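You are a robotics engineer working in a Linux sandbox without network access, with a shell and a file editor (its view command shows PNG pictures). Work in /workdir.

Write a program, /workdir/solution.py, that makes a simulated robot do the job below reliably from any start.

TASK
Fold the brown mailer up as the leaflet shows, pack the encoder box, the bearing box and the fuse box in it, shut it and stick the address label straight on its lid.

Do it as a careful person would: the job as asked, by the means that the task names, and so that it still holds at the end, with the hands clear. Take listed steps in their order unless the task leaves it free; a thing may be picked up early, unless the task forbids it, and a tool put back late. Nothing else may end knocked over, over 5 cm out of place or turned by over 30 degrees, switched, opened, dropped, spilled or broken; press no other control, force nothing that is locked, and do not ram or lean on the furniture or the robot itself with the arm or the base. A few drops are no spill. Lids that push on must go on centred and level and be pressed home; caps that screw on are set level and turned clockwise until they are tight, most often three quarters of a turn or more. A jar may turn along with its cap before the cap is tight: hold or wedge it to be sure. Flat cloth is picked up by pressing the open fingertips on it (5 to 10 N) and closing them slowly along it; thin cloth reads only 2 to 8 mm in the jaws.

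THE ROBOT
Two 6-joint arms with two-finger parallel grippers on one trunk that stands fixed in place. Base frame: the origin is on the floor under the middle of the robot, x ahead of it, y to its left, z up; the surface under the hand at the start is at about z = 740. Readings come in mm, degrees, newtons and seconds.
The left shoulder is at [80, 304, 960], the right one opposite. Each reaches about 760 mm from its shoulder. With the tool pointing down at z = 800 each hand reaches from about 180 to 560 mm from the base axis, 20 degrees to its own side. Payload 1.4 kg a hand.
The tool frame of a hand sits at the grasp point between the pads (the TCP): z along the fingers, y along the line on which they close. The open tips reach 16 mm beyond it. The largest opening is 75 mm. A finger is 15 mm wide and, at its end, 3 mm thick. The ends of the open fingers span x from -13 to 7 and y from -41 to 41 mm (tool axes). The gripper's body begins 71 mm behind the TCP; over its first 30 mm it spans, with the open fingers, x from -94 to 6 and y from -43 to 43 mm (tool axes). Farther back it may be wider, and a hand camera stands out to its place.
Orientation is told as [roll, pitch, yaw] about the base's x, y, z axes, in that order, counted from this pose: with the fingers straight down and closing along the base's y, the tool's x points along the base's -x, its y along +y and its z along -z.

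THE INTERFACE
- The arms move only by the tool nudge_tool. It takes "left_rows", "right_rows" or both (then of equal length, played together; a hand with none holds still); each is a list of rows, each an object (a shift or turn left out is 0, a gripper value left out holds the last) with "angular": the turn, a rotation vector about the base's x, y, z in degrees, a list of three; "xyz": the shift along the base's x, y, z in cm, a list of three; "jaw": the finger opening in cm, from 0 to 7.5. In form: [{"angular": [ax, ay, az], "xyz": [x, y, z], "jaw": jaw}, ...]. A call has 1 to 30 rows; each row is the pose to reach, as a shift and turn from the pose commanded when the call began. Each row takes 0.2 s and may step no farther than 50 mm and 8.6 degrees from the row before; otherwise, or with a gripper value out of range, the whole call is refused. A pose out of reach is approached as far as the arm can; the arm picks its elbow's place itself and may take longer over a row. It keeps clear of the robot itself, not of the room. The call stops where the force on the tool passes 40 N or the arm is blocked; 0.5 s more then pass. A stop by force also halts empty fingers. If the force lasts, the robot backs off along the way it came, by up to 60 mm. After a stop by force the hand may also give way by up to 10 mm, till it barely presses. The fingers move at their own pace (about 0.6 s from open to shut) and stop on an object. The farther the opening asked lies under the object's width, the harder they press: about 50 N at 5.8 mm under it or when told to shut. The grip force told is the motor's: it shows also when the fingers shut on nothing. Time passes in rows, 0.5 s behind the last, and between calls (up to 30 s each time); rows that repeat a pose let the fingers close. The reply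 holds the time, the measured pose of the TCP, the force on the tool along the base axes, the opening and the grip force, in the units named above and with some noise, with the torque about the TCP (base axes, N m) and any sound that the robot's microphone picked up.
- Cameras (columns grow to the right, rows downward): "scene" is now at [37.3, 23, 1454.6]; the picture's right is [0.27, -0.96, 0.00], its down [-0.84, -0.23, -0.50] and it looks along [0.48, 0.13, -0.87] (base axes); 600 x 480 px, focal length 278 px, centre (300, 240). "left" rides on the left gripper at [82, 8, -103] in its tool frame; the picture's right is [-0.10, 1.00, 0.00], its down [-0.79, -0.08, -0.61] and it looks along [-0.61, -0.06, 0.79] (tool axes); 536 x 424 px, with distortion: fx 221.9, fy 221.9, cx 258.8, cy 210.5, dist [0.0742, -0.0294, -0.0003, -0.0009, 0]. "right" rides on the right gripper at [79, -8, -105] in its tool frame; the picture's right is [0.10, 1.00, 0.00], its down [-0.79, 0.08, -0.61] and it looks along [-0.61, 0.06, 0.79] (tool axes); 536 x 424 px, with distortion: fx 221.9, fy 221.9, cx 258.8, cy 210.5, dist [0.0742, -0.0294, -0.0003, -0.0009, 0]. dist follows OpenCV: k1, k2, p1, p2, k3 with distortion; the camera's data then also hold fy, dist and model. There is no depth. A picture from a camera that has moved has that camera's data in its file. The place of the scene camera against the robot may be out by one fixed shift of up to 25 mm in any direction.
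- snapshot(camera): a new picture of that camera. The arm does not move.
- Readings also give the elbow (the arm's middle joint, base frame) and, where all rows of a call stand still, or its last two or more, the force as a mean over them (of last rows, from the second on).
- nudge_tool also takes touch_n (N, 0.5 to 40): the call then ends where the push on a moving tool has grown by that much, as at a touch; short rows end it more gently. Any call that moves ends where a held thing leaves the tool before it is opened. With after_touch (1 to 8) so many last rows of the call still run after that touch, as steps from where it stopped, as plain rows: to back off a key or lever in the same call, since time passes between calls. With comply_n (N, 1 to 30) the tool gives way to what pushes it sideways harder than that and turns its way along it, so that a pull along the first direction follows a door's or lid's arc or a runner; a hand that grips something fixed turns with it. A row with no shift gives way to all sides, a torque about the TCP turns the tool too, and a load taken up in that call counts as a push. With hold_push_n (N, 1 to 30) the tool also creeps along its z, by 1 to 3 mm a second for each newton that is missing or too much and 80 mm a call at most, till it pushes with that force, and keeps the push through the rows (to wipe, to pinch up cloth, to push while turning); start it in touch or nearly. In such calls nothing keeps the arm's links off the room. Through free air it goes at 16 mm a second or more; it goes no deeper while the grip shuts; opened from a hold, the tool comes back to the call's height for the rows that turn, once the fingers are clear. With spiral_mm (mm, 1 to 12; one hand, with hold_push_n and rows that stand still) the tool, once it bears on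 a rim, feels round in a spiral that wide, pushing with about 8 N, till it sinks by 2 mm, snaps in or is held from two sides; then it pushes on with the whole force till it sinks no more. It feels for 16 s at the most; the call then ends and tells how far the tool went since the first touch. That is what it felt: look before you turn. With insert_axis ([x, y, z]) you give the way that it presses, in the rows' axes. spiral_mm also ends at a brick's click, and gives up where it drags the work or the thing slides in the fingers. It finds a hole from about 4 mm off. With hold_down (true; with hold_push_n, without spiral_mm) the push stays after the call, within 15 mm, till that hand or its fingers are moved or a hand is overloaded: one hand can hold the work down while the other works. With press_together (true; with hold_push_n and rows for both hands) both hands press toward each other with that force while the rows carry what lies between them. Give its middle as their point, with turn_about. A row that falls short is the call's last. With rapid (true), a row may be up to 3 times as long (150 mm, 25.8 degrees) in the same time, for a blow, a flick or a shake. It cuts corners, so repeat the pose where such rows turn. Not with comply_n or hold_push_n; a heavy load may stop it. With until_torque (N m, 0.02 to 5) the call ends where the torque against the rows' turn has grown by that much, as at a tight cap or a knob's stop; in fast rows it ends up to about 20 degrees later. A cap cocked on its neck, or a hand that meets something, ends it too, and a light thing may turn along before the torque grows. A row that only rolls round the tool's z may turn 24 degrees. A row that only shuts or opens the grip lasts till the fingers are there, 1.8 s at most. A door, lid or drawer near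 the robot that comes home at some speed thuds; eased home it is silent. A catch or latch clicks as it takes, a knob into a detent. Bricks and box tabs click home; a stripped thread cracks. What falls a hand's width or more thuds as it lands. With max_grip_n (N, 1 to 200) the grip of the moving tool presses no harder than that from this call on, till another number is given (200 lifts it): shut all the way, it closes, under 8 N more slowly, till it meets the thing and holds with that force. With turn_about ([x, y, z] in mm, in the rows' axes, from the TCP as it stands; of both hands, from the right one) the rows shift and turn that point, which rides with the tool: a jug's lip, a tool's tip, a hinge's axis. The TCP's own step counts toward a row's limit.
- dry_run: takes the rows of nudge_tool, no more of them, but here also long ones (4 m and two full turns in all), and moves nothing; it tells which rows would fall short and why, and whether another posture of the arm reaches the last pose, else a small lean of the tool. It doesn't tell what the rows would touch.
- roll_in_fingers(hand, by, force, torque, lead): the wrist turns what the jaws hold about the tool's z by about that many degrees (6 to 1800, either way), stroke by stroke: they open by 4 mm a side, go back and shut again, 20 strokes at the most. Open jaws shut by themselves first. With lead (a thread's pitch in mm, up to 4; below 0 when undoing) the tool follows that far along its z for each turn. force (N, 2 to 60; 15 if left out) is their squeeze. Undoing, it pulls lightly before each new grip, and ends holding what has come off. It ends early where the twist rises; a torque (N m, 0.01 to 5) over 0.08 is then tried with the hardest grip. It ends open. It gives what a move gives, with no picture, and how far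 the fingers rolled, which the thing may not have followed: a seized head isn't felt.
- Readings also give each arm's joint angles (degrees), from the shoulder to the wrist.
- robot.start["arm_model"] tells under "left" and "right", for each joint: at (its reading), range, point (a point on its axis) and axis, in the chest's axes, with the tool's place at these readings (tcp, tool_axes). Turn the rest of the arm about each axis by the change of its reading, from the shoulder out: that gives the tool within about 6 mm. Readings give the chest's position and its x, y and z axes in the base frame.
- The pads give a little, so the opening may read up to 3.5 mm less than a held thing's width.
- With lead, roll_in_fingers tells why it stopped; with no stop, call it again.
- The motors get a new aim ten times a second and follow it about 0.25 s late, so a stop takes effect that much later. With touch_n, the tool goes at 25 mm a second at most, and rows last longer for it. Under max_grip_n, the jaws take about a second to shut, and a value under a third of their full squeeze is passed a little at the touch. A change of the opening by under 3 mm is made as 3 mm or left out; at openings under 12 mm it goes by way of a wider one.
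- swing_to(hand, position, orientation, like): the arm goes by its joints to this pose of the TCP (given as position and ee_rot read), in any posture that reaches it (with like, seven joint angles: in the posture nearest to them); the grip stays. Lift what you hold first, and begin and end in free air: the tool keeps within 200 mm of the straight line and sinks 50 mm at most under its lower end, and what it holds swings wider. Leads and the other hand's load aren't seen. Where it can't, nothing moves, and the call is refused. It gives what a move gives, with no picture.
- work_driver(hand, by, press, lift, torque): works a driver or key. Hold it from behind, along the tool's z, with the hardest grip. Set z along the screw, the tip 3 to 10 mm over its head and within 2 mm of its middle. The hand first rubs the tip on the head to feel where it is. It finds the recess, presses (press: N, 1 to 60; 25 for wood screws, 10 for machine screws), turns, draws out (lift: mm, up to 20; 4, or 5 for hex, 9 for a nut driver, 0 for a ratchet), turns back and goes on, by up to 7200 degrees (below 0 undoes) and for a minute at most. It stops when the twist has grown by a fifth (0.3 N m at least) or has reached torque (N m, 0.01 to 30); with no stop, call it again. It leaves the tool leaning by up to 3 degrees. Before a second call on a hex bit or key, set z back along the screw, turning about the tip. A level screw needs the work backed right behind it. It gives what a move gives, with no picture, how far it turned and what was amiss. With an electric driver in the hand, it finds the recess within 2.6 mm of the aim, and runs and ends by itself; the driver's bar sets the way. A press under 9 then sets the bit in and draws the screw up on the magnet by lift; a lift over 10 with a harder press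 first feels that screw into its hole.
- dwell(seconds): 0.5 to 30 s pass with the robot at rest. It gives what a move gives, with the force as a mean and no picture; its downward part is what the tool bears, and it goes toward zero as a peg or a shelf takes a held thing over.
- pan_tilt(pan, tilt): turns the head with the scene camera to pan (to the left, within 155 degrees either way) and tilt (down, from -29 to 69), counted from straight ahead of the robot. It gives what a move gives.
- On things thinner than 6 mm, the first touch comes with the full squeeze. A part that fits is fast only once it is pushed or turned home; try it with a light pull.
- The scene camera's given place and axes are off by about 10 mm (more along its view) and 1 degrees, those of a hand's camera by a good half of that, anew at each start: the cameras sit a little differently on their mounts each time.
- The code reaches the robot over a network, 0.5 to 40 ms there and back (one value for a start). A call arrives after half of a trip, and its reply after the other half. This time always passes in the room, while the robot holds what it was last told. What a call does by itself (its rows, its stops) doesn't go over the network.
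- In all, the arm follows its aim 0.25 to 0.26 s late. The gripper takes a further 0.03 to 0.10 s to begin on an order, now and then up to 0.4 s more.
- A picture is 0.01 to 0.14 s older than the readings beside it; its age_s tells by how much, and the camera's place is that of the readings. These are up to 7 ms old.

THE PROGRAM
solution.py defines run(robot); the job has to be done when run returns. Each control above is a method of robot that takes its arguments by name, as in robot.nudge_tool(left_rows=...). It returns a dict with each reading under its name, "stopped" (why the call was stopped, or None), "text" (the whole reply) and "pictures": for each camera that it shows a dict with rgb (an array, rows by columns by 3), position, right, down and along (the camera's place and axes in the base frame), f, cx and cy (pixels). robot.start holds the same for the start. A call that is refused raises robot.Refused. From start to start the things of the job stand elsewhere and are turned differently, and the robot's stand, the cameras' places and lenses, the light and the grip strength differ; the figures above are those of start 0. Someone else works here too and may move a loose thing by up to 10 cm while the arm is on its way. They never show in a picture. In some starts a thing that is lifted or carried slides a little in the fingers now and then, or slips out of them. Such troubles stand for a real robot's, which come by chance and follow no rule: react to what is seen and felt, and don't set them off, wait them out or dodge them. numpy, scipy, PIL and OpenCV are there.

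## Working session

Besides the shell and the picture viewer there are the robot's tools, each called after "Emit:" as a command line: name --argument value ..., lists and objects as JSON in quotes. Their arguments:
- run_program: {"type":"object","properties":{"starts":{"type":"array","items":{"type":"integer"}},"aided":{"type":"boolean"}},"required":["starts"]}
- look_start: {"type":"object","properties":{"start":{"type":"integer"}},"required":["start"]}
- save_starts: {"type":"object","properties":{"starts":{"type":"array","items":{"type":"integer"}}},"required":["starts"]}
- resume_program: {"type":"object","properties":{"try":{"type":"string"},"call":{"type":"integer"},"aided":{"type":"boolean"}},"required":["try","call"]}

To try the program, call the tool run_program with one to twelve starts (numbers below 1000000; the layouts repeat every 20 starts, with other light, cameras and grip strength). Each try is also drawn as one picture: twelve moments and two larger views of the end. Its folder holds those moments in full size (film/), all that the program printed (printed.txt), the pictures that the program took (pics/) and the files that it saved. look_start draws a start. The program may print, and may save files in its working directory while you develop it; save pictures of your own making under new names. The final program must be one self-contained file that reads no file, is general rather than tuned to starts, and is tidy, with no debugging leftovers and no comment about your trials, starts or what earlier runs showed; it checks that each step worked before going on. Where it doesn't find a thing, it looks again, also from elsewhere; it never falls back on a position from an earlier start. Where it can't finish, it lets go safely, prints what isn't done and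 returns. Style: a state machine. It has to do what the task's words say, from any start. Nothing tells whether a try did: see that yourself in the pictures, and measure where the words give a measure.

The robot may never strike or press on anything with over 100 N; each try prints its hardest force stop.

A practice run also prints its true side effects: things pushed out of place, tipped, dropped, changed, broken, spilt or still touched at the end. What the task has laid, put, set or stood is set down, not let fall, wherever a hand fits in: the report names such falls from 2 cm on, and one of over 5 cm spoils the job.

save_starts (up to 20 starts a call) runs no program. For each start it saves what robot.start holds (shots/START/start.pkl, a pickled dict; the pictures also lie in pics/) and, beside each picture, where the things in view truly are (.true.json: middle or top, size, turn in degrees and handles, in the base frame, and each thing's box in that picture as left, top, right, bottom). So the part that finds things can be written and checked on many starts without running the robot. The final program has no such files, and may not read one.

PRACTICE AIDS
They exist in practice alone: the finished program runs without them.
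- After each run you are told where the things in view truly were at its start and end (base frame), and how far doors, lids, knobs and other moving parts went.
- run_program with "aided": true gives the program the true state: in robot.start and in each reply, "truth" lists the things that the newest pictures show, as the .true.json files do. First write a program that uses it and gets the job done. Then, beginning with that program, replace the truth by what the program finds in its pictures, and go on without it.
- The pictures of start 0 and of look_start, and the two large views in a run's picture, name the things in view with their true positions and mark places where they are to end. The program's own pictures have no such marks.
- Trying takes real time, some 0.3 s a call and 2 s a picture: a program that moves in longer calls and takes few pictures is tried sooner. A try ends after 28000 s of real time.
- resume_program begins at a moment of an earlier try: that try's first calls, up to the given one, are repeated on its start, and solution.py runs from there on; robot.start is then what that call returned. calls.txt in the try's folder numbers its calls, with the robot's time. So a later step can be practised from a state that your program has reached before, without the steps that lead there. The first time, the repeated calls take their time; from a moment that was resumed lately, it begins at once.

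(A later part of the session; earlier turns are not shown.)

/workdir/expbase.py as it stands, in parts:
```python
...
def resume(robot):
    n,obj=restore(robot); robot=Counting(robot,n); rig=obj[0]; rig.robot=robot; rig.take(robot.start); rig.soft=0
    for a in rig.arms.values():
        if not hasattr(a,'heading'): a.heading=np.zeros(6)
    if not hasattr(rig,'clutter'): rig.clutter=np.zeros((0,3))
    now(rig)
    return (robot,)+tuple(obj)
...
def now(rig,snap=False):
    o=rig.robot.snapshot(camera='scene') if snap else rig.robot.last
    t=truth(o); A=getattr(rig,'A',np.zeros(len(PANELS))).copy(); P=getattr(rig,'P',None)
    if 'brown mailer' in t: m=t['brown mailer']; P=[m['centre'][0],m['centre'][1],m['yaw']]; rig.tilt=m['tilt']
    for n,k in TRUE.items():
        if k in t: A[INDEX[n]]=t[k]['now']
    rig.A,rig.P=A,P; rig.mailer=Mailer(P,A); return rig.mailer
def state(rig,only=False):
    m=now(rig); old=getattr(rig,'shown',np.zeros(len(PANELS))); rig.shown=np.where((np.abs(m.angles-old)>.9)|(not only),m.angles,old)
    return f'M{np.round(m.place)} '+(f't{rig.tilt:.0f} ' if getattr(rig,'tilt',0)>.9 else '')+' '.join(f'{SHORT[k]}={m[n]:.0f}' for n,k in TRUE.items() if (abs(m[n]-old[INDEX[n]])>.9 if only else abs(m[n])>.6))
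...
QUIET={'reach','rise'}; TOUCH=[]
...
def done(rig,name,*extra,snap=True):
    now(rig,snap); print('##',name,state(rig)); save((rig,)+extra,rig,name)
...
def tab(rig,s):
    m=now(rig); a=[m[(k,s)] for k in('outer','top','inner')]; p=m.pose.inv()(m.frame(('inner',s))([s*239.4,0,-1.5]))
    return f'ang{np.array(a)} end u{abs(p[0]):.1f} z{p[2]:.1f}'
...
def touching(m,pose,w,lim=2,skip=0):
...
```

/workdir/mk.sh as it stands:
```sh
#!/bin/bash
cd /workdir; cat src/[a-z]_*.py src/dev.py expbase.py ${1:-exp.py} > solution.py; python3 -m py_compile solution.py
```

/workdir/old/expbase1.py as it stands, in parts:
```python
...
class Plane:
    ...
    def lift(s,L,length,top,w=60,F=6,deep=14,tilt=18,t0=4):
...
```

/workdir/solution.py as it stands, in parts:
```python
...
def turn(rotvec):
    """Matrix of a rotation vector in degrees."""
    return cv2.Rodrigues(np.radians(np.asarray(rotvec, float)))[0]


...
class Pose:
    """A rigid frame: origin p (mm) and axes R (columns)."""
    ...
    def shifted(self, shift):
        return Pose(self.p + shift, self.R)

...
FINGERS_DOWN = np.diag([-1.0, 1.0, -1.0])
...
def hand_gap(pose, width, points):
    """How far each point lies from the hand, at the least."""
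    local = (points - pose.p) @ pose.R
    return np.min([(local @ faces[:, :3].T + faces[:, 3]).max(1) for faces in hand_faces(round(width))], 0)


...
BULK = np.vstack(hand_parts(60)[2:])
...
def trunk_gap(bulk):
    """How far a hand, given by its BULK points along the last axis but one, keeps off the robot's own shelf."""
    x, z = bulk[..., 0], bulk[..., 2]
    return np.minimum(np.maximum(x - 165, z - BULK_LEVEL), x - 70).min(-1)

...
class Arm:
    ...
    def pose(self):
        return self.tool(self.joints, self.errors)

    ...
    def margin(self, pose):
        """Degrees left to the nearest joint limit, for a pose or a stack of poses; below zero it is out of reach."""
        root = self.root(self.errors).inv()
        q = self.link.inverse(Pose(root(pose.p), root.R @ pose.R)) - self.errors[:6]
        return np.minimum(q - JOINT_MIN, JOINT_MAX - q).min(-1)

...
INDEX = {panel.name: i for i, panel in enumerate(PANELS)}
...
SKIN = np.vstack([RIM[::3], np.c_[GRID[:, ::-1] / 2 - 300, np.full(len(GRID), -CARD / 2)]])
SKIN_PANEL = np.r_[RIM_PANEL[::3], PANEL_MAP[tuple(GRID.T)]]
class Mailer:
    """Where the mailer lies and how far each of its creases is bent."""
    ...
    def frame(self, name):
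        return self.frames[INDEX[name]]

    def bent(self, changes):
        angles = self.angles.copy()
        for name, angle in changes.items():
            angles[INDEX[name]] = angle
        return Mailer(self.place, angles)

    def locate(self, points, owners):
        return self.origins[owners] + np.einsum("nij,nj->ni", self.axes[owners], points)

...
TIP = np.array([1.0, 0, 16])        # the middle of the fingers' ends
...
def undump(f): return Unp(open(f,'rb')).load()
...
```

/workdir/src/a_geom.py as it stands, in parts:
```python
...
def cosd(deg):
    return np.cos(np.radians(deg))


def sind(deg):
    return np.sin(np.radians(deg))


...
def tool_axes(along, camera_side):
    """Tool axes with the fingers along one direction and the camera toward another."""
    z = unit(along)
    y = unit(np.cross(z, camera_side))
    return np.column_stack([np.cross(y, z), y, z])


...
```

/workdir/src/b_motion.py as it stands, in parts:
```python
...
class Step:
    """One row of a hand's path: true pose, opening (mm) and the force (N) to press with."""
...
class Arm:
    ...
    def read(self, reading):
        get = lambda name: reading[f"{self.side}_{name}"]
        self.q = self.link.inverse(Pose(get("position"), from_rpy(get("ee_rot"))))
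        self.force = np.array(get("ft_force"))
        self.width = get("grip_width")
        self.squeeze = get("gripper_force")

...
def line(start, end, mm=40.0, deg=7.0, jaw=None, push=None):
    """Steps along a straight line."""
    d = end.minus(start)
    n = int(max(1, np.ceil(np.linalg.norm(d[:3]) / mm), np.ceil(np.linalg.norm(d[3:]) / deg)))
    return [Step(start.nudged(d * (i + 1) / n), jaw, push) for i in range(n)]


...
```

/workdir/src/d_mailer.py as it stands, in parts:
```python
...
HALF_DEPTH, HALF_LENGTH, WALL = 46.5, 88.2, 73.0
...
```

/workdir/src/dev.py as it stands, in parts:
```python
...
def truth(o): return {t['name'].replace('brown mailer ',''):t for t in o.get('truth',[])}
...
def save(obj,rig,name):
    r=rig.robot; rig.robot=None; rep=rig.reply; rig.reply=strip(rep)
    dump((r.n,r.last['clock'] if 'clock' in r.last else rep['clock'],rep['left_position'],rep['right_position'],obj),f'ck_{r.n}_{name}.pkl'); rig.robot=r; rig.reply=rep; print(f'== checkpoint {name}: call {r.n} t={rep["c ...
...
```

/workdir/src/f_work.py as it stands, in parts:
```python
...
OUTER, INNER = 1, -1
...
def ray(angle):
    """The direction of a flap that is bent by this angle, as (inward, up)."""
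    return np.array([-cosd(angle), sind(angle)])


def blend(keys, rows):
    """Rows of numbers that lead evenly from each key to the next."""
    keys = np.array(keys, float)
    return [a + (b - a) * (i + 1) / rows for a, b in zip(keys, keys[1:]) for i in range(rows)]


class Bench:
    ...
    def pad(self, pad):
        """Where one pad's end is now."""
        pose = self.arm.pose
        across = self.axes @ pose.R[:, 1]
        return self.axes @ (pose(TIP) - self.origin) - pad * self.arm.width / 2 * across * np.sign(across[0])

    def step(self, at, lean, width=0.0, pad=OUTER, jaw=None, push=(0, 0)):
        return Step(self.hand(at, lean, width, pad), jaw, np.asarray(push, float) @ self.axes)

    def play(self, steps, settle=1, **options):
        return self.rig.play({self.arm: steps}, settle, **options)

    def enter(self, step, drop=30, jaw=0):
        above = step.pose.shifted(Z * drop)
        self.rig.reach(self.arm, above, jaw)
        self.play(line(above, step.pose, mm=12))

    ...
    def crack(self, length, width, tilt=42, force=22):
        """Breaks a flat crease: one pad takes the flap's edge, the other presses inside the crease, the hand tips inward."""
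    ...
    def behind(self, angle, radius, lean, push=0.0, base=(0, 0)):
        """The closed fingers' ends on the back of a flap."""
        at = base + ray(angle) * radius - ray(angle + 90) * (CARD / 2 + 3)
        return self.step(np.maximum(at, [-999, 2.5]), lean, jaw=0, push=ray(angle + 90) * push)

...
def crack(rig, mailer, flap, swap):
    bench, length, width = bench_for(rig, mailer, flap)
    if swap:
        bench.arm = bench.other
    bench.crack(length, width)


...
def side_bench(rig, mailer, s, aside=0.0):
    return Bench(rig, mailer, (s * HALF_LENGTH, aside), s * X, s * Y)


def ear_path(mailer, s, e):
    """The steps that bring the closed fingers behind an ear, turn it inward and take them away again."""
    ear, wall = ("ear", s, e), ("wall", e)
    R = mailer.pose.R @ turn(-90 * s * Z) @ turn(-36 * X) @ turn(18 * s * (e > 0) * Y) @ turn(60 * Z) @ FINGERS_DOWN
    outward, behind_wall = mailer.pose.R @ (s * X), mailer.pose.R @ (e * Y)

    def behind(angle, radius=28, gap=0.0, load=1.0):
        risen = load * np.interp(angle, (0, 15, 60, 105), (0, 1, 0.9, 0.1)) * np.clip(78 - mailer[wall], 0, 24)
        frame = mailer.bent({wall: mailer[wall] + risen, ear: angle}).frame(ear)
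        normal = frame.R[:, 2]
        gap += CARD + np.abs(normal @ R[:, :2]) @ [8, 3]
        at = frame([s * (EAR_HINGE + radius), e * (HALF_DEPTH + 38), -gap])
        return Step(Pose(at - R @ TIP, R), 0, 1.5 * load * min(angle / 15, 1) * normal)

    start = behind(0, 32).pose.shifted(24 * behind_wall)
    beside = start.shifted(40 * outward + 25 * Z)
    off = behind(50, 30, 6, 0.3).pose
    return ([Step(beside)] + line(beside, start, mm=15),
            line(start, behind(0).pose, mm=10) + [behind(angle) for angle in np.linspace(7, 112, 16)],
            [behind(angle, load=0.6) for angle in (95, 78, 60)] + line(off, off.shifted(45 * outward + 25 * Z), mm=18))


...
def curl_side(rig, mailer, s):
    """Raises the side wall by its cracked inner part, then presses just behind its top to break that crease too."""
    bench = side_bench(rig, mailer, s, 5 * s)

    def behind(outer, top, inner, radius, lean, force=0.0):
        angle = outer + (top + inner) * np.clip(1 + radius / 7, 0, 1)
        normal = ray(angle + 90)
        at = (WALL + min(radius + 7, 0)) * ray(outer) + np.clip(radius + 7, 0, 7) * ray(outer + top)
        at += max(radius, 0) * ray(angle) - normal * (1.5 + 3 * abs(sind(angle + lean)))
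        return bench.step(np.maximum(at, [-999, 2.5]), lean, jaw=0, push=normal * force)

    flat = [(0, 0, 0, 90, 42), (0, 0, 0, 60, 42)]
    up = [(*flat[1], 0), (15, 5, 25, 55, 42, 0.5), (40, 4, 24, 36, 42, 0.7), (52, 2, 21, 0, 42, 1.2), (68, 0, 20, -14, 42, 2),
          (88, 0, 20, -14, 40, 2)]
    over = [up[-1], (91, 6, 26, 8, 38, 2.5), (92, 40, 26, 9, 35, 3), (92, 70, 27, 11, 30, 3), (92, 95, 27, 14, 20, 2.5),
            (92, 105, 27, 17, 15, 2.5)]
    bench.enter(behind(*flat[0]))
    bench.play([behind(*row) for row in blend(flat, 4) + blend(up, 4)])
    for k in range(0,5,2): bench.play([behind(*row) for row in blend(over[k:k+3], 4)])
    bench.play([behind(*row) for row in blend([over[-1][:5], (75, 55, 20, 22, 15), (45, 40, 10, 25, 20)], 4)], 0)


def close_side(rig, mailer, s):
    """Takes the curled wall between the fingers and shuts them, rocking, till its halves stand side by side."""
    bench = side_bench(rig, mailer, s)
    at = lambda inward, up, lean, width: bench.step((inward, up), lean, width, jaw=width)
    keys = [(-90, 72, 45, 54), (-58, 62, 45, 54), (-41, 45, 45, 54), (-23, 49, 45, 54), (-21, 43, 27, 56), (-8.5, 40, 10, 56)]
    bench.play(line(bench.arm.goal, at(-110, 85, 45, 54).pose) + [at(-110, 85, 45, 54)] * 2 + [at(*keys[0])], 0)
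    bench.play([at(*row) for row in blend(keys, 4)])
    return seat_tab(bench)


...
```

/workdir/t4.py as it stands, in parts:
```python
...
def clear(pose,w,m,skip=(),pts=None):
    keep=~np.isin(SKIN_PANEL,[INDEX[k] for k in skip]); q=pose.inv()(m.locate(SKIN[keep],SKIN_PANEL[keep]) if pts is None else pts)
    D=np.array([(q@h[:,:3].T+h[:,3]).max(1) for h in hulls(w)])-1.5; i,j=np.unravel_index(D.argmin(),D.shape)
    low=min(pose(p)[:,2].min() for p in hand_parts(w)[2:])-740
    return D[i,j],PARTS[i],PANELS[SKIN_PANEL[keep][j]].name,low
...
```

```bash
cd /workdir; cat > t7.py <<'E'
from solution import *
import itertools
rig=undump('runs/104_start4/ck_172_turned.pkl')[-1][0]; L=rig.left
for s in(-1,1):
  for e in(-1,1):
    m0=Mailer((410,90,90*s)).bent({('wall',-1):50,('wall',1):50,'tuck':20}); ear=('ear',s,e)
    ms={psi:m0.bent({('wall',e):F,ear:psi}) for F,psi in((50,0),(74,20),(72,60),(52,110))}
    pts={k:m.locate(SKIN,SKIN_PANEL) for k,m in ms.items()}; isear=SKIN_PANEL==INDEX[ear]
    res=[]
    for out,back,yaw in itertools.product((30,36,42,48),(-20,-10,0,10,20),(-90,-60,-30,0,30,60,90)):
        R=turn(-out*X)@turn(back*Y)@turn(yaw*Z)@FINGERS_DOWN; sc=[]
        for psi in ms:
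            Fr=ms[psi].frame(ear); n=Fr.R[:,2]
            half=8*abs(n@R[:,0])+3*abs(n@R[:,1]); P=Pose(Fr([s*(113+4*(psi==0)),e*(46.5+38),-3-half])-R@TIP,R)
            if psi==0: P=P.shifted(22*m0.pose.R@Y*e)
            mg=min(L.margin(P),L.margin(P.shifted([0,40,25]))); g=hand_gap(P,0,pts[psi])-1.5
            if psi==0: sc.append((round(g[isear].min()*1.5),'entry'))
            else: sc.append((round(g[isear].min()+16),'pen%d'%psi))
            sc+=[(round(g[~isear].min()),'other%d'%psi),(round(P(BULK)[:,2].min()-750),'low'),(round(mg*2),'mg'),(round(trunk_gap(P(BULK))),'trunk')]
        sc.sort(); res.append((sc[0][0],out,back,yaw,sc[:3]))
    res.sort(key=lambda r:-r[0]); print(s,e)
    for r in res[:6]: print('  ',r)
E
python3 t7.py
```

```text
-1 -1
   (14, 30, -20, 60, [(14, 'other60'), (15, 'entry'), (15, 'pen20')])
   (14, 30, -20, 90, [(14, 'entry'), (14, 'low'), (16, 'other60')])
   (11, 36, -10, 60, [(11, 'entry'), (13, 'low'), (13, 'pen20')])
   (10, 30, -10, 60, [(10, 'entry'), (12, 'pen20'), (17, 'other20')])
   (10, 36, -20, 60, [(10, 'low'), (15, 'other60'), (16, 'entry')])
   (9, 36, -10, 90, [(9, 'entry'), (13, 'low'), (16, 'other20')])
-1 1
   (7, 42, 0, 90, [(7, 'entry'), (9, 'low'), (11, 'other0')])
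   (5, 48, -20, 30, [(5, 'low'), (7, 'entry'), (11, 'other20')])
   (4, 36, 0, 90, [(4, 'other60'), (6, 'entry'), (11, 'other0')])
   (4, 42, -20, 30, [(4, 'entry'), (7, 'other20'), (12, 'pen20')])
   (2, 30, 0, 90, [(2, 'other60'), (3, 'other20'), (4, 'other0')])
   (2, 36, -20, 30, [(2, 'entry'), (4, 'other20'), (10, 'other60')])
1 -1
   (13, 42, 0, 0, [(13, 'entry'), (14, 'other110'), (16, 'pen20')])
   (13, 48, 0, 0, [(13, 'mg'), (13, 'other110'), (14, 'entry')])
   (12, 30, 0, 30, [(12, 'entry'), (12, 'other110'), (17, 'pen20')])
   (11, 36, 0, 30, [(11, 'other110'), (14, 'entry'), (18, 'pen110')])
   (10, 42, -10, 30, [(10, 'entry'), (15, 'low'), (16, 'other110')])
   (9, 36, 0, 0, [(9, 'entry'), (15, 'other110'), (16, 'other60')])
1 1
   (7, 42, -10, 30, [(7, 'entry'), (9, 'other0'), (10, 'other110')])
   (6, 36, 0, 60, [(6, 'entry'), (11, 'pen20'), (13, 'other110')])
   (6, 42, 0, 90, [(6, 'entry'), (9, 'low'), (11, 'other0')])
   (5, 30, 0, 60, [(5, 'entry'), (5, 'other20'), (6, 'other60')])
   (5, 36, -10, 30, [(5, 'entry'), (7, 'other0'), (8, 'other110')])
   (5, 36, 0, 90, [(5, 'entry'), (8, 'other60'), (12, 'other0')])
```

```bash
cd /workdir; python3 - <<'E'
s=open('src/f_work.py').read()
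s=s.replace("""    R = mailer.pose.R @ turn(-90 * s * Z) @ turn(-36 * X) @ turn(18 * s * (e > 0) * Y) @ turn(60 * Z) @ FINGERS_DOWN
    outward, behind_wall = mailer.pose.R @ (s * X), mailer.pose.R @ (e * Y)
""","""    outward, behind_wall = mailer.pose.R @ (s * X), mailer.pose.R @ (e * Y)
    R = tool_axes(-sind(41) * outward - cosd(41) * Z, Z)
""")
open('src/f_work.py','w').write(s)
E
./mk.sh
```

```text
(no output)
```

Emit:
resume_program --try "104_start4" --call 172 --aided true

```text
start 4: the program ran to its end; ended at 397 s after 41 calls; force stops 0; side effects: parcel left side is still touched; parcel left inner is still touched; picture: runs/105_start4/film.png
truly, at the start (base frame, mm): brown mailer middle [381.0, 39.0, 741.0], turned -94.0 degrees; encoder box middle [578.0, 373.0, 748.0], turned 28.0 degrees; brown mailer inside top [385.0, 39.0, 743.0], turned -94.0 degrees; bearing box middle [576.0, 457.0, 748.0], turned 180.0 degrees; fuse box middle [517.0, 258.0, 748.0], turned -120.0 degrees; address label middle [377.0, -287.0, 815.0], turned -67.0 degrees; label feeder middle [420.0, -268.0, 777.0], turned -67.0 degrees; brown mailer right inner wall middle [368.0, -165.0, 741.0], turned to -0.0 degrees (shut 90.0, open 0.0); brown mailer right wall top middle [371.0, -126.0, 741.0], turned to -0.0 degrees (shut 90.0, open 0.0); brown mailer right outer wall middle [373.0, -86.0, 741.0], turned to -0.0 degrees (shut 90.0, open 0.0); brown mailer right front ear middle [293.0, -61.0, 741.0], turned to -0.0 degrees (shut 90.0, open 0.0); brown mailer right back ear middle [456.0, -71.0, 741.0], turned to 0.0 degrees (shut 90.0, open 0.0); brown mailer left inner wall middle [394.0, 242.0, 741.0], turned to -0.0 degrees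 (shut 90.0, open 0.0); brown mailer right lid wing middle [537.0, -74.0, 741.0], turned to 0.0 degrees (shut 90.0, open 0.0)
truly, at the end (base frame, mm): brown mailer middle [407.0, 89.0, 741.0], turned 91.0 degrees; encoder box middle [578.0, 373.0, 748.0], turned 28.0 degrees; brown mailer inside top [403.0, 89.0, 743.0], turned 91.0 degrees; bearing box middle [576.0, 457.0, 748.0], turned 180.0 degrees; brown mailer left wall top middle [409.0, 4.0, 815.0], turned to 83.6 degrees (shut 90.0, open 0.0); brown mailer left inner wall middle [409.0, 7.0, 780.0], turned to 96.8 degrees (shut 90.0, open 0.0); brown mailer left outer wall middle [409.0, 0.0, 778.0], turned to 89.9 degrees (shut 90.0, open 0.0); brown mailer left back ear middle [356.0, 3.0, 781.0], turned to 89.4 degrees (shut 90.0, open 0.0); brown mailer left front ear middle [465.0, 5.0, 781.0], turned to 89.4 degrees (shut 90.0, open 0.0); brown mailer right back ear middle [349.0, 185.0, 779.0], turned to 54.0 degrees (shut 90.0, open 0.0); brown mailer right front ear middle [465.0, 188.0, 777.0], turned to 48.7 degrees (shut 90.0, open 0.0); brown mailer back wall middle [337.0, 87.0, 770.0], turned to 51.4 degrees (shut 90.0, open 0.0); brown mailer front wall middle [479.0, 90.0, 767.0], turned to 45.1 degrees (shut 90.0, open 0.0); brown mailer right outer wall middle [404.0, 214.0, 744.0], turned to 3.3 degrees (shut 90.0, open 0.0); brown mailer left lid wing middle [290.0, -17.0, 832.0], turned to 0.2 degrees (shut 90.0, open 0.0); brown mailer right lid wing middle [286.0, 190.0, 832.0], turned to 0.3 degrees (shut 90.0, open 0.0)
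truly, parts that move: brown mailer right inner wall turns from 90 (shut) to 0 (open) degrees: -0 at the start, -0 to 56.9 on the way, 56.9 at the end; brown mailer right wall top turns from 90 (shut) to 0 (open) degrees: -0 at the start, -1 to 2.4 on the way, -0.3 at the end; brown mailer right outer wall turns from 90 (shut) to 0 (open) degrees: -0 at the start, -0.3 to 3.3 on the way, 3.3 at the end; brown mailer right front ear turns from 90 (shut) to 0 (open) degrees: -0 at the start, -0 to 105.1 on the way, 48.7 at the end; brown mailer right back ear turns from 90 (shut) to 0 (open) degrees: 0 at the start, 0 to 108.6 on the way, 54 at the end; brown mailer left inner wall turns from 90 (shut) to 0 (open) degrees: -0 at the start, -0 to 98.5 on the way, 96.8 at the end; brown mailer right lid wing turns from 90 (shut) to 0 (open) degrees: 0 at the start, 0 to 0.3 on the way, 0.3 at the end; brown mailer left wall top turns from 90 (shut) to 0 (open) degrees: 83.8 at the start, 81.9 to 83.8 on the way, 83.6 at the end
restored /workdir/runs/104_start4/ck_172_turned.pkl 0.7
[176] main: r[-83.3   1.9  43.6] e[ 0.8  0.2 -0.5] w9 M[406.  92.  91.] Lo=90 Li=98 Lfe=89 Lbe=89
[179] fold_ear: l[ 118.  -102.4   17.3] e[ 0.9  0.5 -2.2] w0 M[406.  92.  91.]  |l  |r 
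[180] fold_ear: l[ 83.4 -61.6  44.5] e[ 3.6 -4.4 -1. ] w0 M[404.  91.  93.] F=46 Rfe=105 |l f-:Rfe-1@[6,-3,16] f+:Rfe0@[7,4,17] |r 
[181] fold_ear: l[163.5 -67.9  64. ] e[ 2.4 -2.1  2.9] w0 M[404.  91.  92.] Rfe=52 |l  |r 
[184] fold_ear: l[117.5 105.1  18.7] e[ 0.5  2.2 -1. ] w0 M[404.  91.  92.]  |l  |r 
[185] fold_ear: l[83.9 56.1 42.9] e[ 2.1 -0.2 -2.6] w0 M[407.  89.  91.] B=51 Li=97 Rbe=109 |l f-:Rbe1@[8,2,17] f+:Rbe-0@[8,2,17] |r 
[186] fold_ear: l[163.5  61.6  61.6] e[ 1.2 -4.5  0.6] w0 M[407.  89.  91.] Rbe=54 |l  |r 
## ears M[407.  89.  91.] F=46 B=51 T=20 Lo=90 Lt=83 Li=97 Lfe=89 Lbe=89 Rfe=52 Rbe=54
== checkpoint ears: call 187 t=342.2
[198] curl_side: l[86.2  5.5 67.9] e[-7.8  0.4  3.3] w0 M[407.  89.  91.] F=45 Ro=3 Ri=57 |l  |r 
[199] curl_side: l[74.1  3.7 76.9] e[ 0.6 -1.2 -5.1] w0 M[407.  89.  91.]  |l  |r 
[200] curl_side: l[75.1  9.3 59.1] e[ 9.7  4.1 -6.8] w0 M[407.  89.  91.]  |l  |r 
[201] curl_side: l[76.1  8.8 54.6] e[11.5  3.6 -5.8] w0 M[407.  89.  91.]  |l  |r 
[202] curl_side: l[145.9   4.6  82.6] e[ 3.3 -0.4  0.4] w0 M[407.  89.  91.]  |l  |r 
## curled M[407.  89.  91.] F=45 B=51 T=20 Lo=90 Lt=84 Li=97 Lfe=89 Lbe=89 Ro=3 Ri=57 Rfe=52 Rbe=54
== checkpoint curled: call 203 t=378.2
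[204] close_side: l[157.6   3.9  90.6] e[-1.6  3.5  1. ] w54 M[407.  89.  91.] 
[205] close_side: l[69.2  2.3 44. ] e[0.2 2.2 0.6] w57 M[407.  89.  91.] 
[206] seat_tab: l[81.1 -1.6 21.9] e[-1.5 -1.5  3.1] w21 M[407.  89.  91.] 
[207] seat_tab: l[77.4  2.2 17.2] e[0.1 2.1 0.8] w21 M[407.  89.  91.] 
[208] seat_tab: l[86.8  2.6 17.6] e[ 2.1  2.5 -2.4] w14 M[407.  89.  91.] 
[209] seat_tab: l[81.4  1.7 19.9] e[0.  1.6 0.6] w14 M[407.  89.  91.] 
[210] seat_tab: l[88.3 -0.9  2.7] e[ 3.8 -0.8 -8.8] w11 M[407.  89.  91.] Rfe=50
[211] seat_tab: l[88.3 -1.   2. ] e[ 0.1 -0.1 -0.7] w30 M[407.  89.  91.] Rfe=49
## closed M[407.  89.  91.] F=45 B=51 T=20 Lo=90 Lt=84 Li=97 Lfe=89 Lbe=89 Ro=3 Ri=57 Rfe=49 Rbe=54
== checkpoint closed: call 213 t=397.1
```

```bash
cd /workdir; ls runs/105_start4/film; sed -n 185,203p runs/105_start4/calls.txt | cut -c1-200; python3 - <<'E'
import cv2,glob,numpy as np
fs=sorted(glob.glob('runs/105_start4/film/*.png'))[4:10]
ims=[cv2.imread(f) for f in fs]; print(ims[0].shape)
ims=[cv2.resize(i[130:300,130:370],None,fx=2.2,fy=2.2,interpolation=cv2.INTER_CUBIC) for i in ims]
cv2.imwrite('v/a.png',np.vstack([np.hstack(ims[:3]),np.hstack(ims[3:])]))
E
```

```text
00_280s.png
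01_295s.png
02_311s.png
03_314s.png
04_320s.png
05_333s.png
06_333s.png
07_342s.png
08_363s.png
09_378s.png
10_397s.png
11_397s.png
185 340.4 s nudge_tool
186 342.2 s nudge_tool
187 342.2 s snapshot
188 346.0 s nudge_tool
189 347.4 s nudge_tool
190 349.7 s nudge_tool
191 351.3 s nudge_tool
192 353.5 s nudge_tool
193 356.7 s nudge_tool
194 358.1 s nudge_tool
195 359.9 s nudge_tool
196 362.9 s nudge_tool
197 364.2 s nudge_tool
198 369.8 s nudge_tool
199 372.1 s nudge_tool
200 374.5 s nudge_tool
201 376.1 s nudge_tool
202 378.2 s nudge_tool
203 378.2 s snapshot
(400, 640, 3)
```

View /workdir/v/a.png

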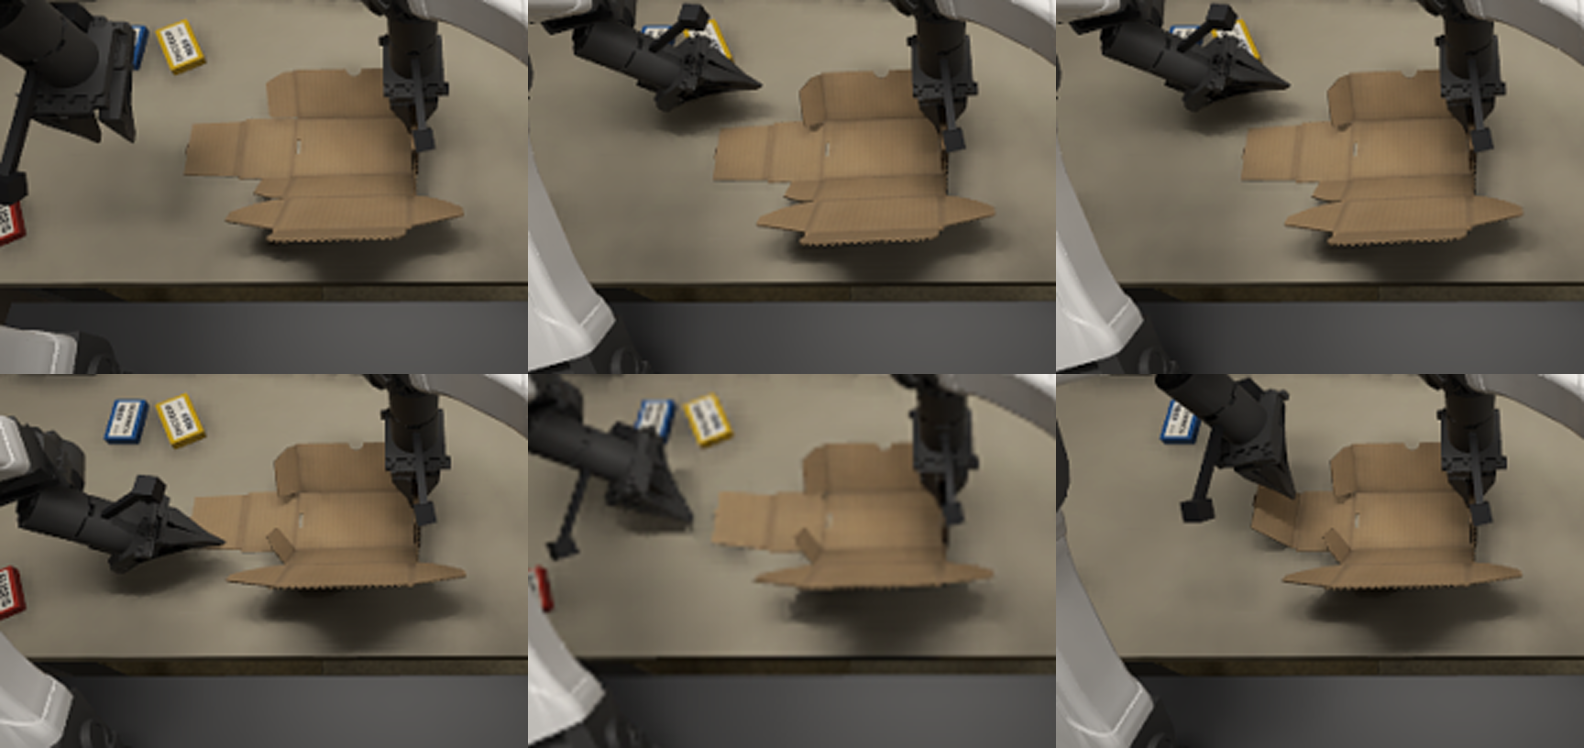

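```bash
cd /workdir; python3 - <<'E'
s=open('src/f_work.py').read()
i=s.index("    flat = [(0, 0, 0, 90, 42)"); j=s.index('def close_side')
s=s[:i]+'''    lift = [(0, 0, 0, 90, 42, 0), (0, 0, 0, 58, 42, 0), (15, 4, 24, 56, 42, 0.4), (42, 6, 28, 57, 42, 0.5), (72, 8, 32, 58, 42, 0.6)]
    deeper = [lift[-1], (40, 0, 20, 54, 42, 0), (42, 0, 20, 20, 42, 0), (56, 0, 20, -14, 42, 0.5), (88, 0, 20, -14, 40, 1.5)]
    over = [deeper[-1], (91, 6, 26, 8, 38, 2.5), (92, 40, 26, 9, 35, 3), (92, 70, 27, 11, 30, 3), (92, 95, 27, 14, 20, 2.5),
            (92, 105, 27, 17, 15, 2.5)]
    bench.enter(behind(*lift[0]))
    for keys in (lift, deeper[:3], deeper[2:], over[:3], over[2:]):
        bench.play([behind(*row) for row in blend(keys, 4)])
    bench.play([behind(*row) for row in blend([over[-1][:5], (75, 55, 20, 22, 15), (45, 40, 10, 25, 20)], 4)], 0)


'''+s[j:]
open('src/f_work.py','w').write(s)
E
cat > exp.py <<'E'
def main(robot):
    robot,rig,*_=resume(robot); L,R=rig.left,rig.right
    QUIET.update(['take_wall','leave_wall','lift_over','crack'])
    TOUCH.append(1)
    crack(rig,now(rig),('inner',1),0); done(rig,'cracked'); curl_side(rig,now(rig),1); done(rig,'curled')
    TOUCH.clear()
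    if rig.mailer['top',1]>30: close_side(rig,now(rig),1); done(rig,'closed')
E
./mk.sh
```

```text
(no output)
```

Emit:
resume_program --try "105_start4" --call 187 --aided true

```text
start 4: the program ran to its end; ended at 380 s after 18 calls; force stops 0; side effects: parcel left side is still touched; parcel left inner is still touched; parcel right inner is still touched; picture: runs/106_start4/film.png
truly, at the start (base frame, mm): brown mailer middle [381.0, 39.0, 741.0], turned -94.0 degrees; encoder box middle [578.0, 373.0, 748.0], turned 28.0 degrees; brown mailer inside top [385.0, 39.0, 743.0], turned -94.0 degrees; bearing box middle [576.0, 457.0, 748.0], turned 180.0 degrees; fuse box middle [517.0, 258.0, 748.0], turned -120.0 degrees; address label middle [377.0, -287.0, 815.0], turned -67.0 degrees; label feeder middle [420.0, -268.0, 777.0], turned -67.0 degrees; brown mailer right inner wall middle [368.0, -165.0, 741.0], turned to -0.0 degrees (shut 90.0, open 0.0); brown mailer right wall top middle [371.0, -126.0, 741.0], turned to -0.0 degrees (shut 90.0, open 0.0); brown mailer right outer wall middle [373.0, -86.0, 741.0], turned to -0.0 degrees (shut 90.0, open 0.0); brown mailer right front ear middle [293.0, -61.0, 741.0], turned to -0.0 degrees (shut 90.0, open 0.0); brown mailer right back ear middle [456.0, -71.0, 741.0], turned to 0.0 degrees (shut 90.0, open 0.0); brown mailer left inner wall middle [394.0, 242.0, 741.0], turned to -0.0 degrees (shut 90.0, open 0.0); brown mailer right lid wing middle [537.0, -74.0, 741.0], turned to 0.0 degrees (shut 90.0, open 0.0)
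truly, at the end (base frame, mm): brown mailer middle [407.0, 83.0, 741.0], turned 91.0 degrees; encoder box middle [578.0, 373.0, 748.0], turned 28.0 degrees; brown mailer inside top [403.0, 83.0, 743.0], turned 91.0 degrees; bearing box middle [576.0, 457.0, 748.0], turned 180.0 degrees; fuse box middle [293.0, 559.0, 748.0], turned -154.0 degrees; brown mailer left wall top middle [409.0, -1.0, 815.0], turned to 84.1 degrees (shut 90.0, open 0.0); brown mailer right inner wall middle [404.0, 226.0, 841.0], turned to 20.7 degrees (shut 90.0, open 0.0); brown mailer left inner wall middle [409.0, 2.0, 779.0], turned to 96.3 degrees (shut 90.0, open 0.0); brown mailer left outer wall middle [409.0, -5.0, 778.0], turned to 90.7 degrees (shut 90.0, open 0.0); brown mailer right wall top middle [404.0, 216.0, 804.0], turned to 1.5 degrees (shut 90.0, open 0.0); brown mailer left back ear middle [357.0, -3.0, 781.0], turned to 90.5 degrees (shut 90.0, open 0.0); brown mailer left front ear middle [466.0, -1.0, 781.0], turned to 90.4 degrees (shut 90.0, open 0.0); brown mailer right outer wall middle [405.0, 193.0, 771.0], turned to 54.4 degrees (shut 90.0, open 0.0); brown mailer right back ear middle [351.0, 176.0, 780.0], turned to 63.4 degrees (shut 90.0, open 0.0); brown mailer right front ear middle [464.0, 179.0, 779.0], turned to 60.9 degrees (shut 90.0, open 0.0); brown mailer back wall middle [338.0, 81.0, 770.0], turned to 51.3 degrees (shut 90.0, open 0.0)
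truly, parts that move: brown mailer right inner wall turns from 90 (shut) to 0 (open) degrees: -0 at the start, -0 to 44.1 on the way, 20.7 at the end; brown mailer right wall top turns from 90 (shut) to 0 (open) degrees: -0 at the start, -0.3 to 12.9 on the way, 1.5 at the end; brown mailer right outer wall turns from 90 (shut) to 0 (open) degrees: -0 at the start, -0.3 to 103.7 on the way, 54.4 at the end; brown mailer right front ear turns from 90 (shut) to 0 (open) degrees: -0 at the start, -0 to 109.1 on the way, 60.9 at the end; brown mailer right back ear turns from 90 (shut) to 0 (open) degrees: 0 at the start, 0 to 111.3 on the way, 63.4 at the end; brown mailer left inner wall turns from 90 (shut) to 0 (open) degrees: -0 at the start, -0 to 98.4 on the way, 96.3 at the end; brown mailer right lid wing turns from 90 (shut) to 0 (open) degrees: 0 at the start, 0 to 0.3 on the way, 0.3 at the end; brown mailer tuck flap turns from 90 (shut) to 0 (open) degrees: 19.7 at the start, 19.7 to 19.7 on the way, 19.7 at the end
restored /workdir/runs/105_start4/ck_187_ears.pkl 1.0
[189] enter: l[210.6 -24.1  12.9] e[-0.  -0.  -0.6] w74 M[407.  89.  91.]  |l  |r 
## cracked M[407.  89.  91.] F=46 B=51 T=20 Lo=90 Lt=83 Li=97 Lfe=89 Lbe=89 Ri=18 Rfe=52 Rbe=54
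== checkpoint cracked: call 196 t=359.0
[198] enter: l[261.6   2.6   0. ] e[ 3.3 -2.2 -0.9] w0 M[407.  89.  91.] F=45 |l  |r 
[199] curl_side: l[ 93.4   5.6 128. ] e[ 0.5  0.5 -1.5] w0 M[407.  89.  91.] Ro=63 Rt=13 Ri=42 Rbe=70 |l f-:Ri-1@[-9,-4,16] f+:Ri-0@[-9,1,17] |r 
[200] curl_side: l[163.    4.9  66.9] e[ 1.9 -0.1 -0.6] w0 M[407.  89.  91.] Ro=39 Rt=2 Ri=23 Rbe=54 |l f-:Ri-3@[-9,-17,-34] |r 
[201] curl_side: l[98.2  5.9 76. ] e[-1.9  0.9 11.4] w0 M[407.  83.  91.] Lfe=90 Lbe=91 Ro=84 Rt=1 Ri=21 Rfe=85 Rbe=85 |l f-:Rt-2@[-1,-3,16] f-:Ri-2@[-1,-3,16] f+:Rt1@[6,-2,17] f+:Ri1@[8,-3,16] |r 
[202] curl_side: l[81.4  7.3 80. ] e[ 1.9  2.3 -2. ] w0 M[407.  83.  91.] Ro=95 Rt=3 Rfe=97 Rbe=98 |l f-:Rt0@[-6,0,18] f-:Ri-1@[-5,-3,16] f+:Rt0@[-6,0,18] f+:Ri0@[-6,0,18] |r 
[203] curl_side: l[71.1  5.8 76.2] e[ 1.5  0.8 15.6] w0 M[407.  83.  91.] Ro=104 Rfe=109 Rbe=111 |l f-:Rt-1@[-9,-2,17] f-:Ri-1@[-9,-2,17] f+:Rt0@[-9,-2,18] f+:Ri0@[8,-2,17] |r 
[204] curl_side: l[151.3   5.6  81.3] e[ 2.7  0.7 -1. ] w0 M[407.  83.  91.] Ro=54 Rt=2 Rfe=61 Rbe=63 |l f-:Ri-3@[0,-18,-36] |r 
## curled M[407.  83.  91.] F=45 B=51 T=20 Lo=91 Lt=84 Li=96 Lfe=90 Lbe=90 Ro=54 Rt=2 Ri=21 Rfe=61 Rbe=63
== checkpoint curled: call 205 t=379.7
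```

```bash
cd /workdir; cat > exp.py <<'E'
def main(robot):
    robot,rig,*_=resume(robot); L,R=rig.left,rig.right; s=1
    QUIET.update(['main','sh','enter']); nm='right wall top'
    bench = side_bench(rig, now(rig), s, 5*s)
    at = lambda inward, up, lean, width,push=0: bench.step((inward, up), lean, width, jaw=width,push=(0,-push))
    def sh(t,steps,settle=1,**k):
        bench.play(steps,settle,**k); o=robot.last; seen=nm in truth(o)
        if not seen:
            for c in('right','scene'):
                if nm in truth(robot.snapshot(camera=c)): seen=c; break
        print(robot.n,t,seen,f'pad{bench.pad(OUTER)} w{L.width:.1f} sq{L.squeeze:.0f}',tab(rig,s),state(rig,1),touching(rig.mailer,L.pose,L.width,1))
    def behind(outer, top, inner, radius, lean, force=0.0):
        angle = outer + top + inner; normal = ray(angle + 90)
        p = WALL * ray(outer) + 7 * ray(outer + top) + radius * ray(angle) - normal * (1.5 + 3 * abs(sind(angle + lean)))
        return bench.step(np.maximum(p, [-999, 2.5]), lean, jaw=0, push=normal * force)
    lift = [(0, 0, 0, 90, 42, 0), (0, 0, 0, 58, 42, 0), (15, 4, 24, 56, 42, 0.4), (42, 6, 28, 57, 42, 0.5), (62, 8, 34, 56, 42, 0.6)]
    bench.enter(behind(*lift[0])); sh('lift',[behind(*r) for r in blend(lift,4)])
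    sh('B',[at(*r) for r in blend([(-26,124,42,0),(-43,84,45,48),(-18,58,45,50)],4)])
    sh('C',[at(*r) for r in blend([(-18,58,45,50),(-15,46,27,50),(-6,40,6,46)],4)])
    sh('D',[at(*r) for r in blend([(-6,40,6,46),(-3,38,2,30),(-2,38,0,16)],3)])
    save((rig,),rig,'D')
    sh('E',[at(-1.5,38,0,0)],3,max_grip_n=20)
    for z in(33,27,20): sh('F',[at(-1.5,z,0,0,10).__class__(at(-1.5,z,0,9).pose,0,-Z*f) for f in((8,16,22) if z==33 else (22,22))],1)
    save((rig,),rig,'F')
    bench.play([Step(bench.arm.pose,push=-Z*10),Step(bench.arm.pose)],1); bench.play([Step(bench.arm.pose, 30)] * 2,max_grip_n=200); sh('off',line(L.goal,L.goal.shifted(Z*95),mm=20))
    done(rig,'closed')
E
./mk.sh
```

```text
(no output)
```

Emit:
resume_program --try "106_start4" --call 196 --aided true

```text
start 4: the program ran to its end; ended at 384 s after 14 calls; force stops 0; side effects: parcel left side is still touched; parcel left inner is still touched; picture: runs/107_start4/film.png
truly, at the start (base frame, mm): brown mailer middle [381.0, 39.0, 741.0], turned -94.0 degrees; encoder box middle [578.0, 373.0, 748.0], turned 28.0 degrees; brown mailer inside top [385.0, 39.0, 743.0], turned -94.0 degrees; bearing box middle [576.0, 457.0, 748.0], turned 180.0 degrees; fuse box middle [517.0, 258.0, 748.0], turned -120.0 degrees; address label middle [377.0, -287.0, 815.0], turned -67.0 degrees; label feeder middle [420.0, -268.0, 777.0], turned -67.0 degrees; brown mailer right inner wall middle [368.0, -165.0, 741.0], turned to -0.0 degrees (shut 90.0, open 0.0); brown mailer right wall top middle [371.0, -126.0, 741.0], turned to -0.0 degrees (shut 90.0, open 0.0); brown mailer right outer wall middle [373.0, -86.0, 741.0], turned to -0.0 degrees (shut 90.0, open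 0.0); brown mailer right front ear middle [293.0, -61.0, 741.0], turned to -0.0 degrees (shut 90.0, open 0.0); brown mailer right back ear middle [456.0, -71.0, 741.0], turned to 0.0 degrees (shut 90.0, open 0.0); brown mailer left inner wall middle [394.0, 242.0, 741.0], turned to -0.0 degrees (shut 90.0, open 0.0); brown mailer right lid wing middle [537.0, -74.0, 741.0], turned to 0.0 degrees (shut 90.0, open 0.0)
truly, at the end (base frame, mm): brown mailer middle [407.0, 88.0, 741.0], turned 91.0 degrees; encoder box middle [578.0, 373.0, 748.0], turned 28.0 degrees; brown mailer inside top [403.0, 88.0, 743.0], turned 91.0 degrees; bearing box middle [576.0, 457.0, 748.0], turned 180.0 degrees; brown mailer left wall top middle [409.0, 4.0, 815.0], turned to 83.6 degrees (shut 90.0, open 0.0); brown mailer left inner wall middle [409.0, 7.0, 780.0], turned to 96.8 degrees (shut 90.0, open 0.0); brown mailer left outer wall middle [409.0, 0.0, 778.0], turned to 90.0 degrees (shut 90.0, open 0.0); brown mailer left back ear middle [351.0, 2.0, 780.0], turned to 89.4 degrees (shut 90.0, open 0.0); brown mailer left front ear middle [466.0, 5.0, 780.0], turned to 89.4 degrees (shut 90.0, open 0.0); brown mailer right inner wall middle [404.0, 229.0, 807.0], turned to 87.9 degrees (shut 90.0, open 0.0); brown mailer right back ear middle [342.0, 188.0, 775.0], turned to 40.3 degrees (shut 90.0, open 0.0); brown mailer back wall middle [334.0, 87.0, 767.0], turned to 43.5 degrees (shut 90.0, open 0.0); brown mailer front wall middle [480.0, 90.0, 766.0], turned to 43.6 degrees (shut 90.0, open 0.0); brown mailer right front ear middle [468.0, 190.0, 775.0], turned to 39.2 degrees (shut 90.0, open 0.0); brown mailer right wall top middle [404.0, 246.0, 775.0], turned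 to 9.2 degrees (shut 90.0, open 0.0); brown mailer right outer wall middle [405.0, 210.0, 757.0], turned to 25.2 degrees (shut 90.0, open 0.0)
truly, parts that move: brown mailer right inner wall turns from 90 (shut) to 0 (open) degrees: -0 at the start, -0 to 151.3 on the way, 87.9 at the end; brown mailer right wall top turns from 90 (shut) to 0 (open) degrees: -0 at the start, -0.3 to 24.4 on the way, 9.2 at the end; brown mailer right outer wall turns from 90 (shut) to 0 (open) degrees: -0 at the start, -0.1 to 54.9 on the way, 25.2 at the end; brown mailer right front ear turns from 90 (shut) to 0 (open) degrees: -0 at the start, -0 to 74.7 on the way, 39.2 at the end; brown mailer right back ear turns from 90 (shut) to 0 (open) degrees: 0 at the start, 0 to 63.7 on the way, 40.3 at the end; brown mailer left inner wall turns from 90 (shut) to 0 (open) degrees: -0 at the start, -0 to 97.3 on the way, 96.8 at the end; brown mailer right lid wing turns from 90 (shut) to 0 (open) degrees: 0 at the start, 0 to 0.3 on the way, 0.3 at the end; brown mailer left wall top turns from 90 (shut) to 0 (open) degrees: 83.2 at the start, 83.2 to 83.6 on the way, 83.6 at the end
restored /workdir/runs/106_start4/ck_196_cracked.pkl 0.3
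199 lift True pad[-27.7 124.8] w0.0 sq46 ang[54.9 12.  40.6] end u111.4 z132.6 M[407.  89.  91.] F=45 Ro=55 Rt=12 Ri=41 Rbe=64 f-:Ri-1@[-7,-3,16] f+:Ri1@[8,1,18]
200 B True pad[-20.8  61.2] w50.9 sq0 ang[ 43.5   9.2 124.4] end u74.1 z57.8 M[407.  89.  91.] Ro=44 Rt=9 Ri=124 Rbe=54 f+:Ri0@[-7,30,17]
201 C True pad[-7.2 44.8] w45.0 sq0 ang[ 32.7   8.9 138.9] end u83.5 z41.9 M[407.  88.  91.] Ro=33 Ri=139 Rfe=49 Rbe=43 f+:Ri-0@[7,22,17]
202 D True pad[-4.1 41.9] w15.9 sq0 ang[ 24.8   8.  141.6] end u89.3 z39.8 M[407.  88.  91.] Ro=25 Rt=8 Ri=142 Rfe=42 Rbe=37 f+:Ri-0@[-8,11,17]
== checkpoint D: call 202 t=374.0
203 E True pad[-0.9 39.9] w0.0 sq35 ang[ 20.    7.4 144.3] end u92.4 z36.9 M[407.  88.  91.] Ro=20 Ri=144 Rfe=37 Rbe=33 f-:Ri-1@[1,-1,17] f+:Ri-0@[2,0,17]
204 F True pad[ 1.  24.1] w0.0 sq35 ang[ 22.2  17.2 148.5] end u90.5 z20.7 M[407.  88.  91.] B=45 Ro=22 Rt=17 Ri=148 Rfe=28 Rbe=28 f-:Ri1@[4,0,18] f+:Ri0@[7,2,18]
205 F True pad[ 1.2 23.2] w0.0 sq34 ang[ 21.9  19.9 146.7] end u90.6 z19.8 M[407.  88.  91.] Rt=20 Ri=147 f-:Ri1@[4,1,18] f+:Ri0@[7,3,18]
206 F True pad[ 1.3 22.2] w0.0 sq34 ang[ 21.7  24.4 143.5] end u90.5 z18.6 M[407.  88.  91.] Rt=24 Ri=144 Rfe=27 Rbe=27 f-:Ri1@[4,1,18] f+:Ri1@[7,3,18]
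== checkpoint F: call 206 t=379.0
209 off True pad[-14.  116.5] w30.0 sq0 ang[15.8  9.2 87.9] end u137.0 z87.0 M[407.  88.  91.] F=44 B=44 Ro=16 Rt=9 Ri=88 Rfe=39 Rbe=40 
## closed M[407.  88.  91.] F=44 B=44 T=20 Lo=90 Lt=84 Li=97 Lfe=89 Lbe=89 Ro=25 Rt=9 Ri=88 Rfe=39 Rbe=40
== checkpoint closed: call 210 t=383.7
```

```bash
cd /workdir; python3 - <<'E'
s=open('exp.py').read()
i=s.index("    def behind"); j=s.index("    save((rig,),rig,'D')")
s=s[:i]+'''    up = lambda inward, z, lean, width: bench.step((inward, z), lean, width, INNER, jaw=width)
    K=[(-72,78,45,30),(-54,85,45,34),(-26,97,45,42),(4,100,45,50),(29,93,45,48),(39,75,35,55),(30,48,10,37)]
    bench.play(line(L.goal,up(*K[0]).pose,jaw=30))
    sh('A',[up(*r) for r in blend(K[:4],3)]); sh('B',[up(*r) for r in blend(K[3:5],4)]); sh('C',[up(*r) for r in blend(K[4:6],4)]); sh('C',[up(*r) for r in blend(K[5:],4)])
    sh('D',[at(*r) for r in blend([(-6,41,10,37),(-3,38,2,25),(-2,38,0,16)],3)])
'''+s[j:]
open('exp.py','w').write(s)
E
./mk.sh
```

```text
(no output)
```

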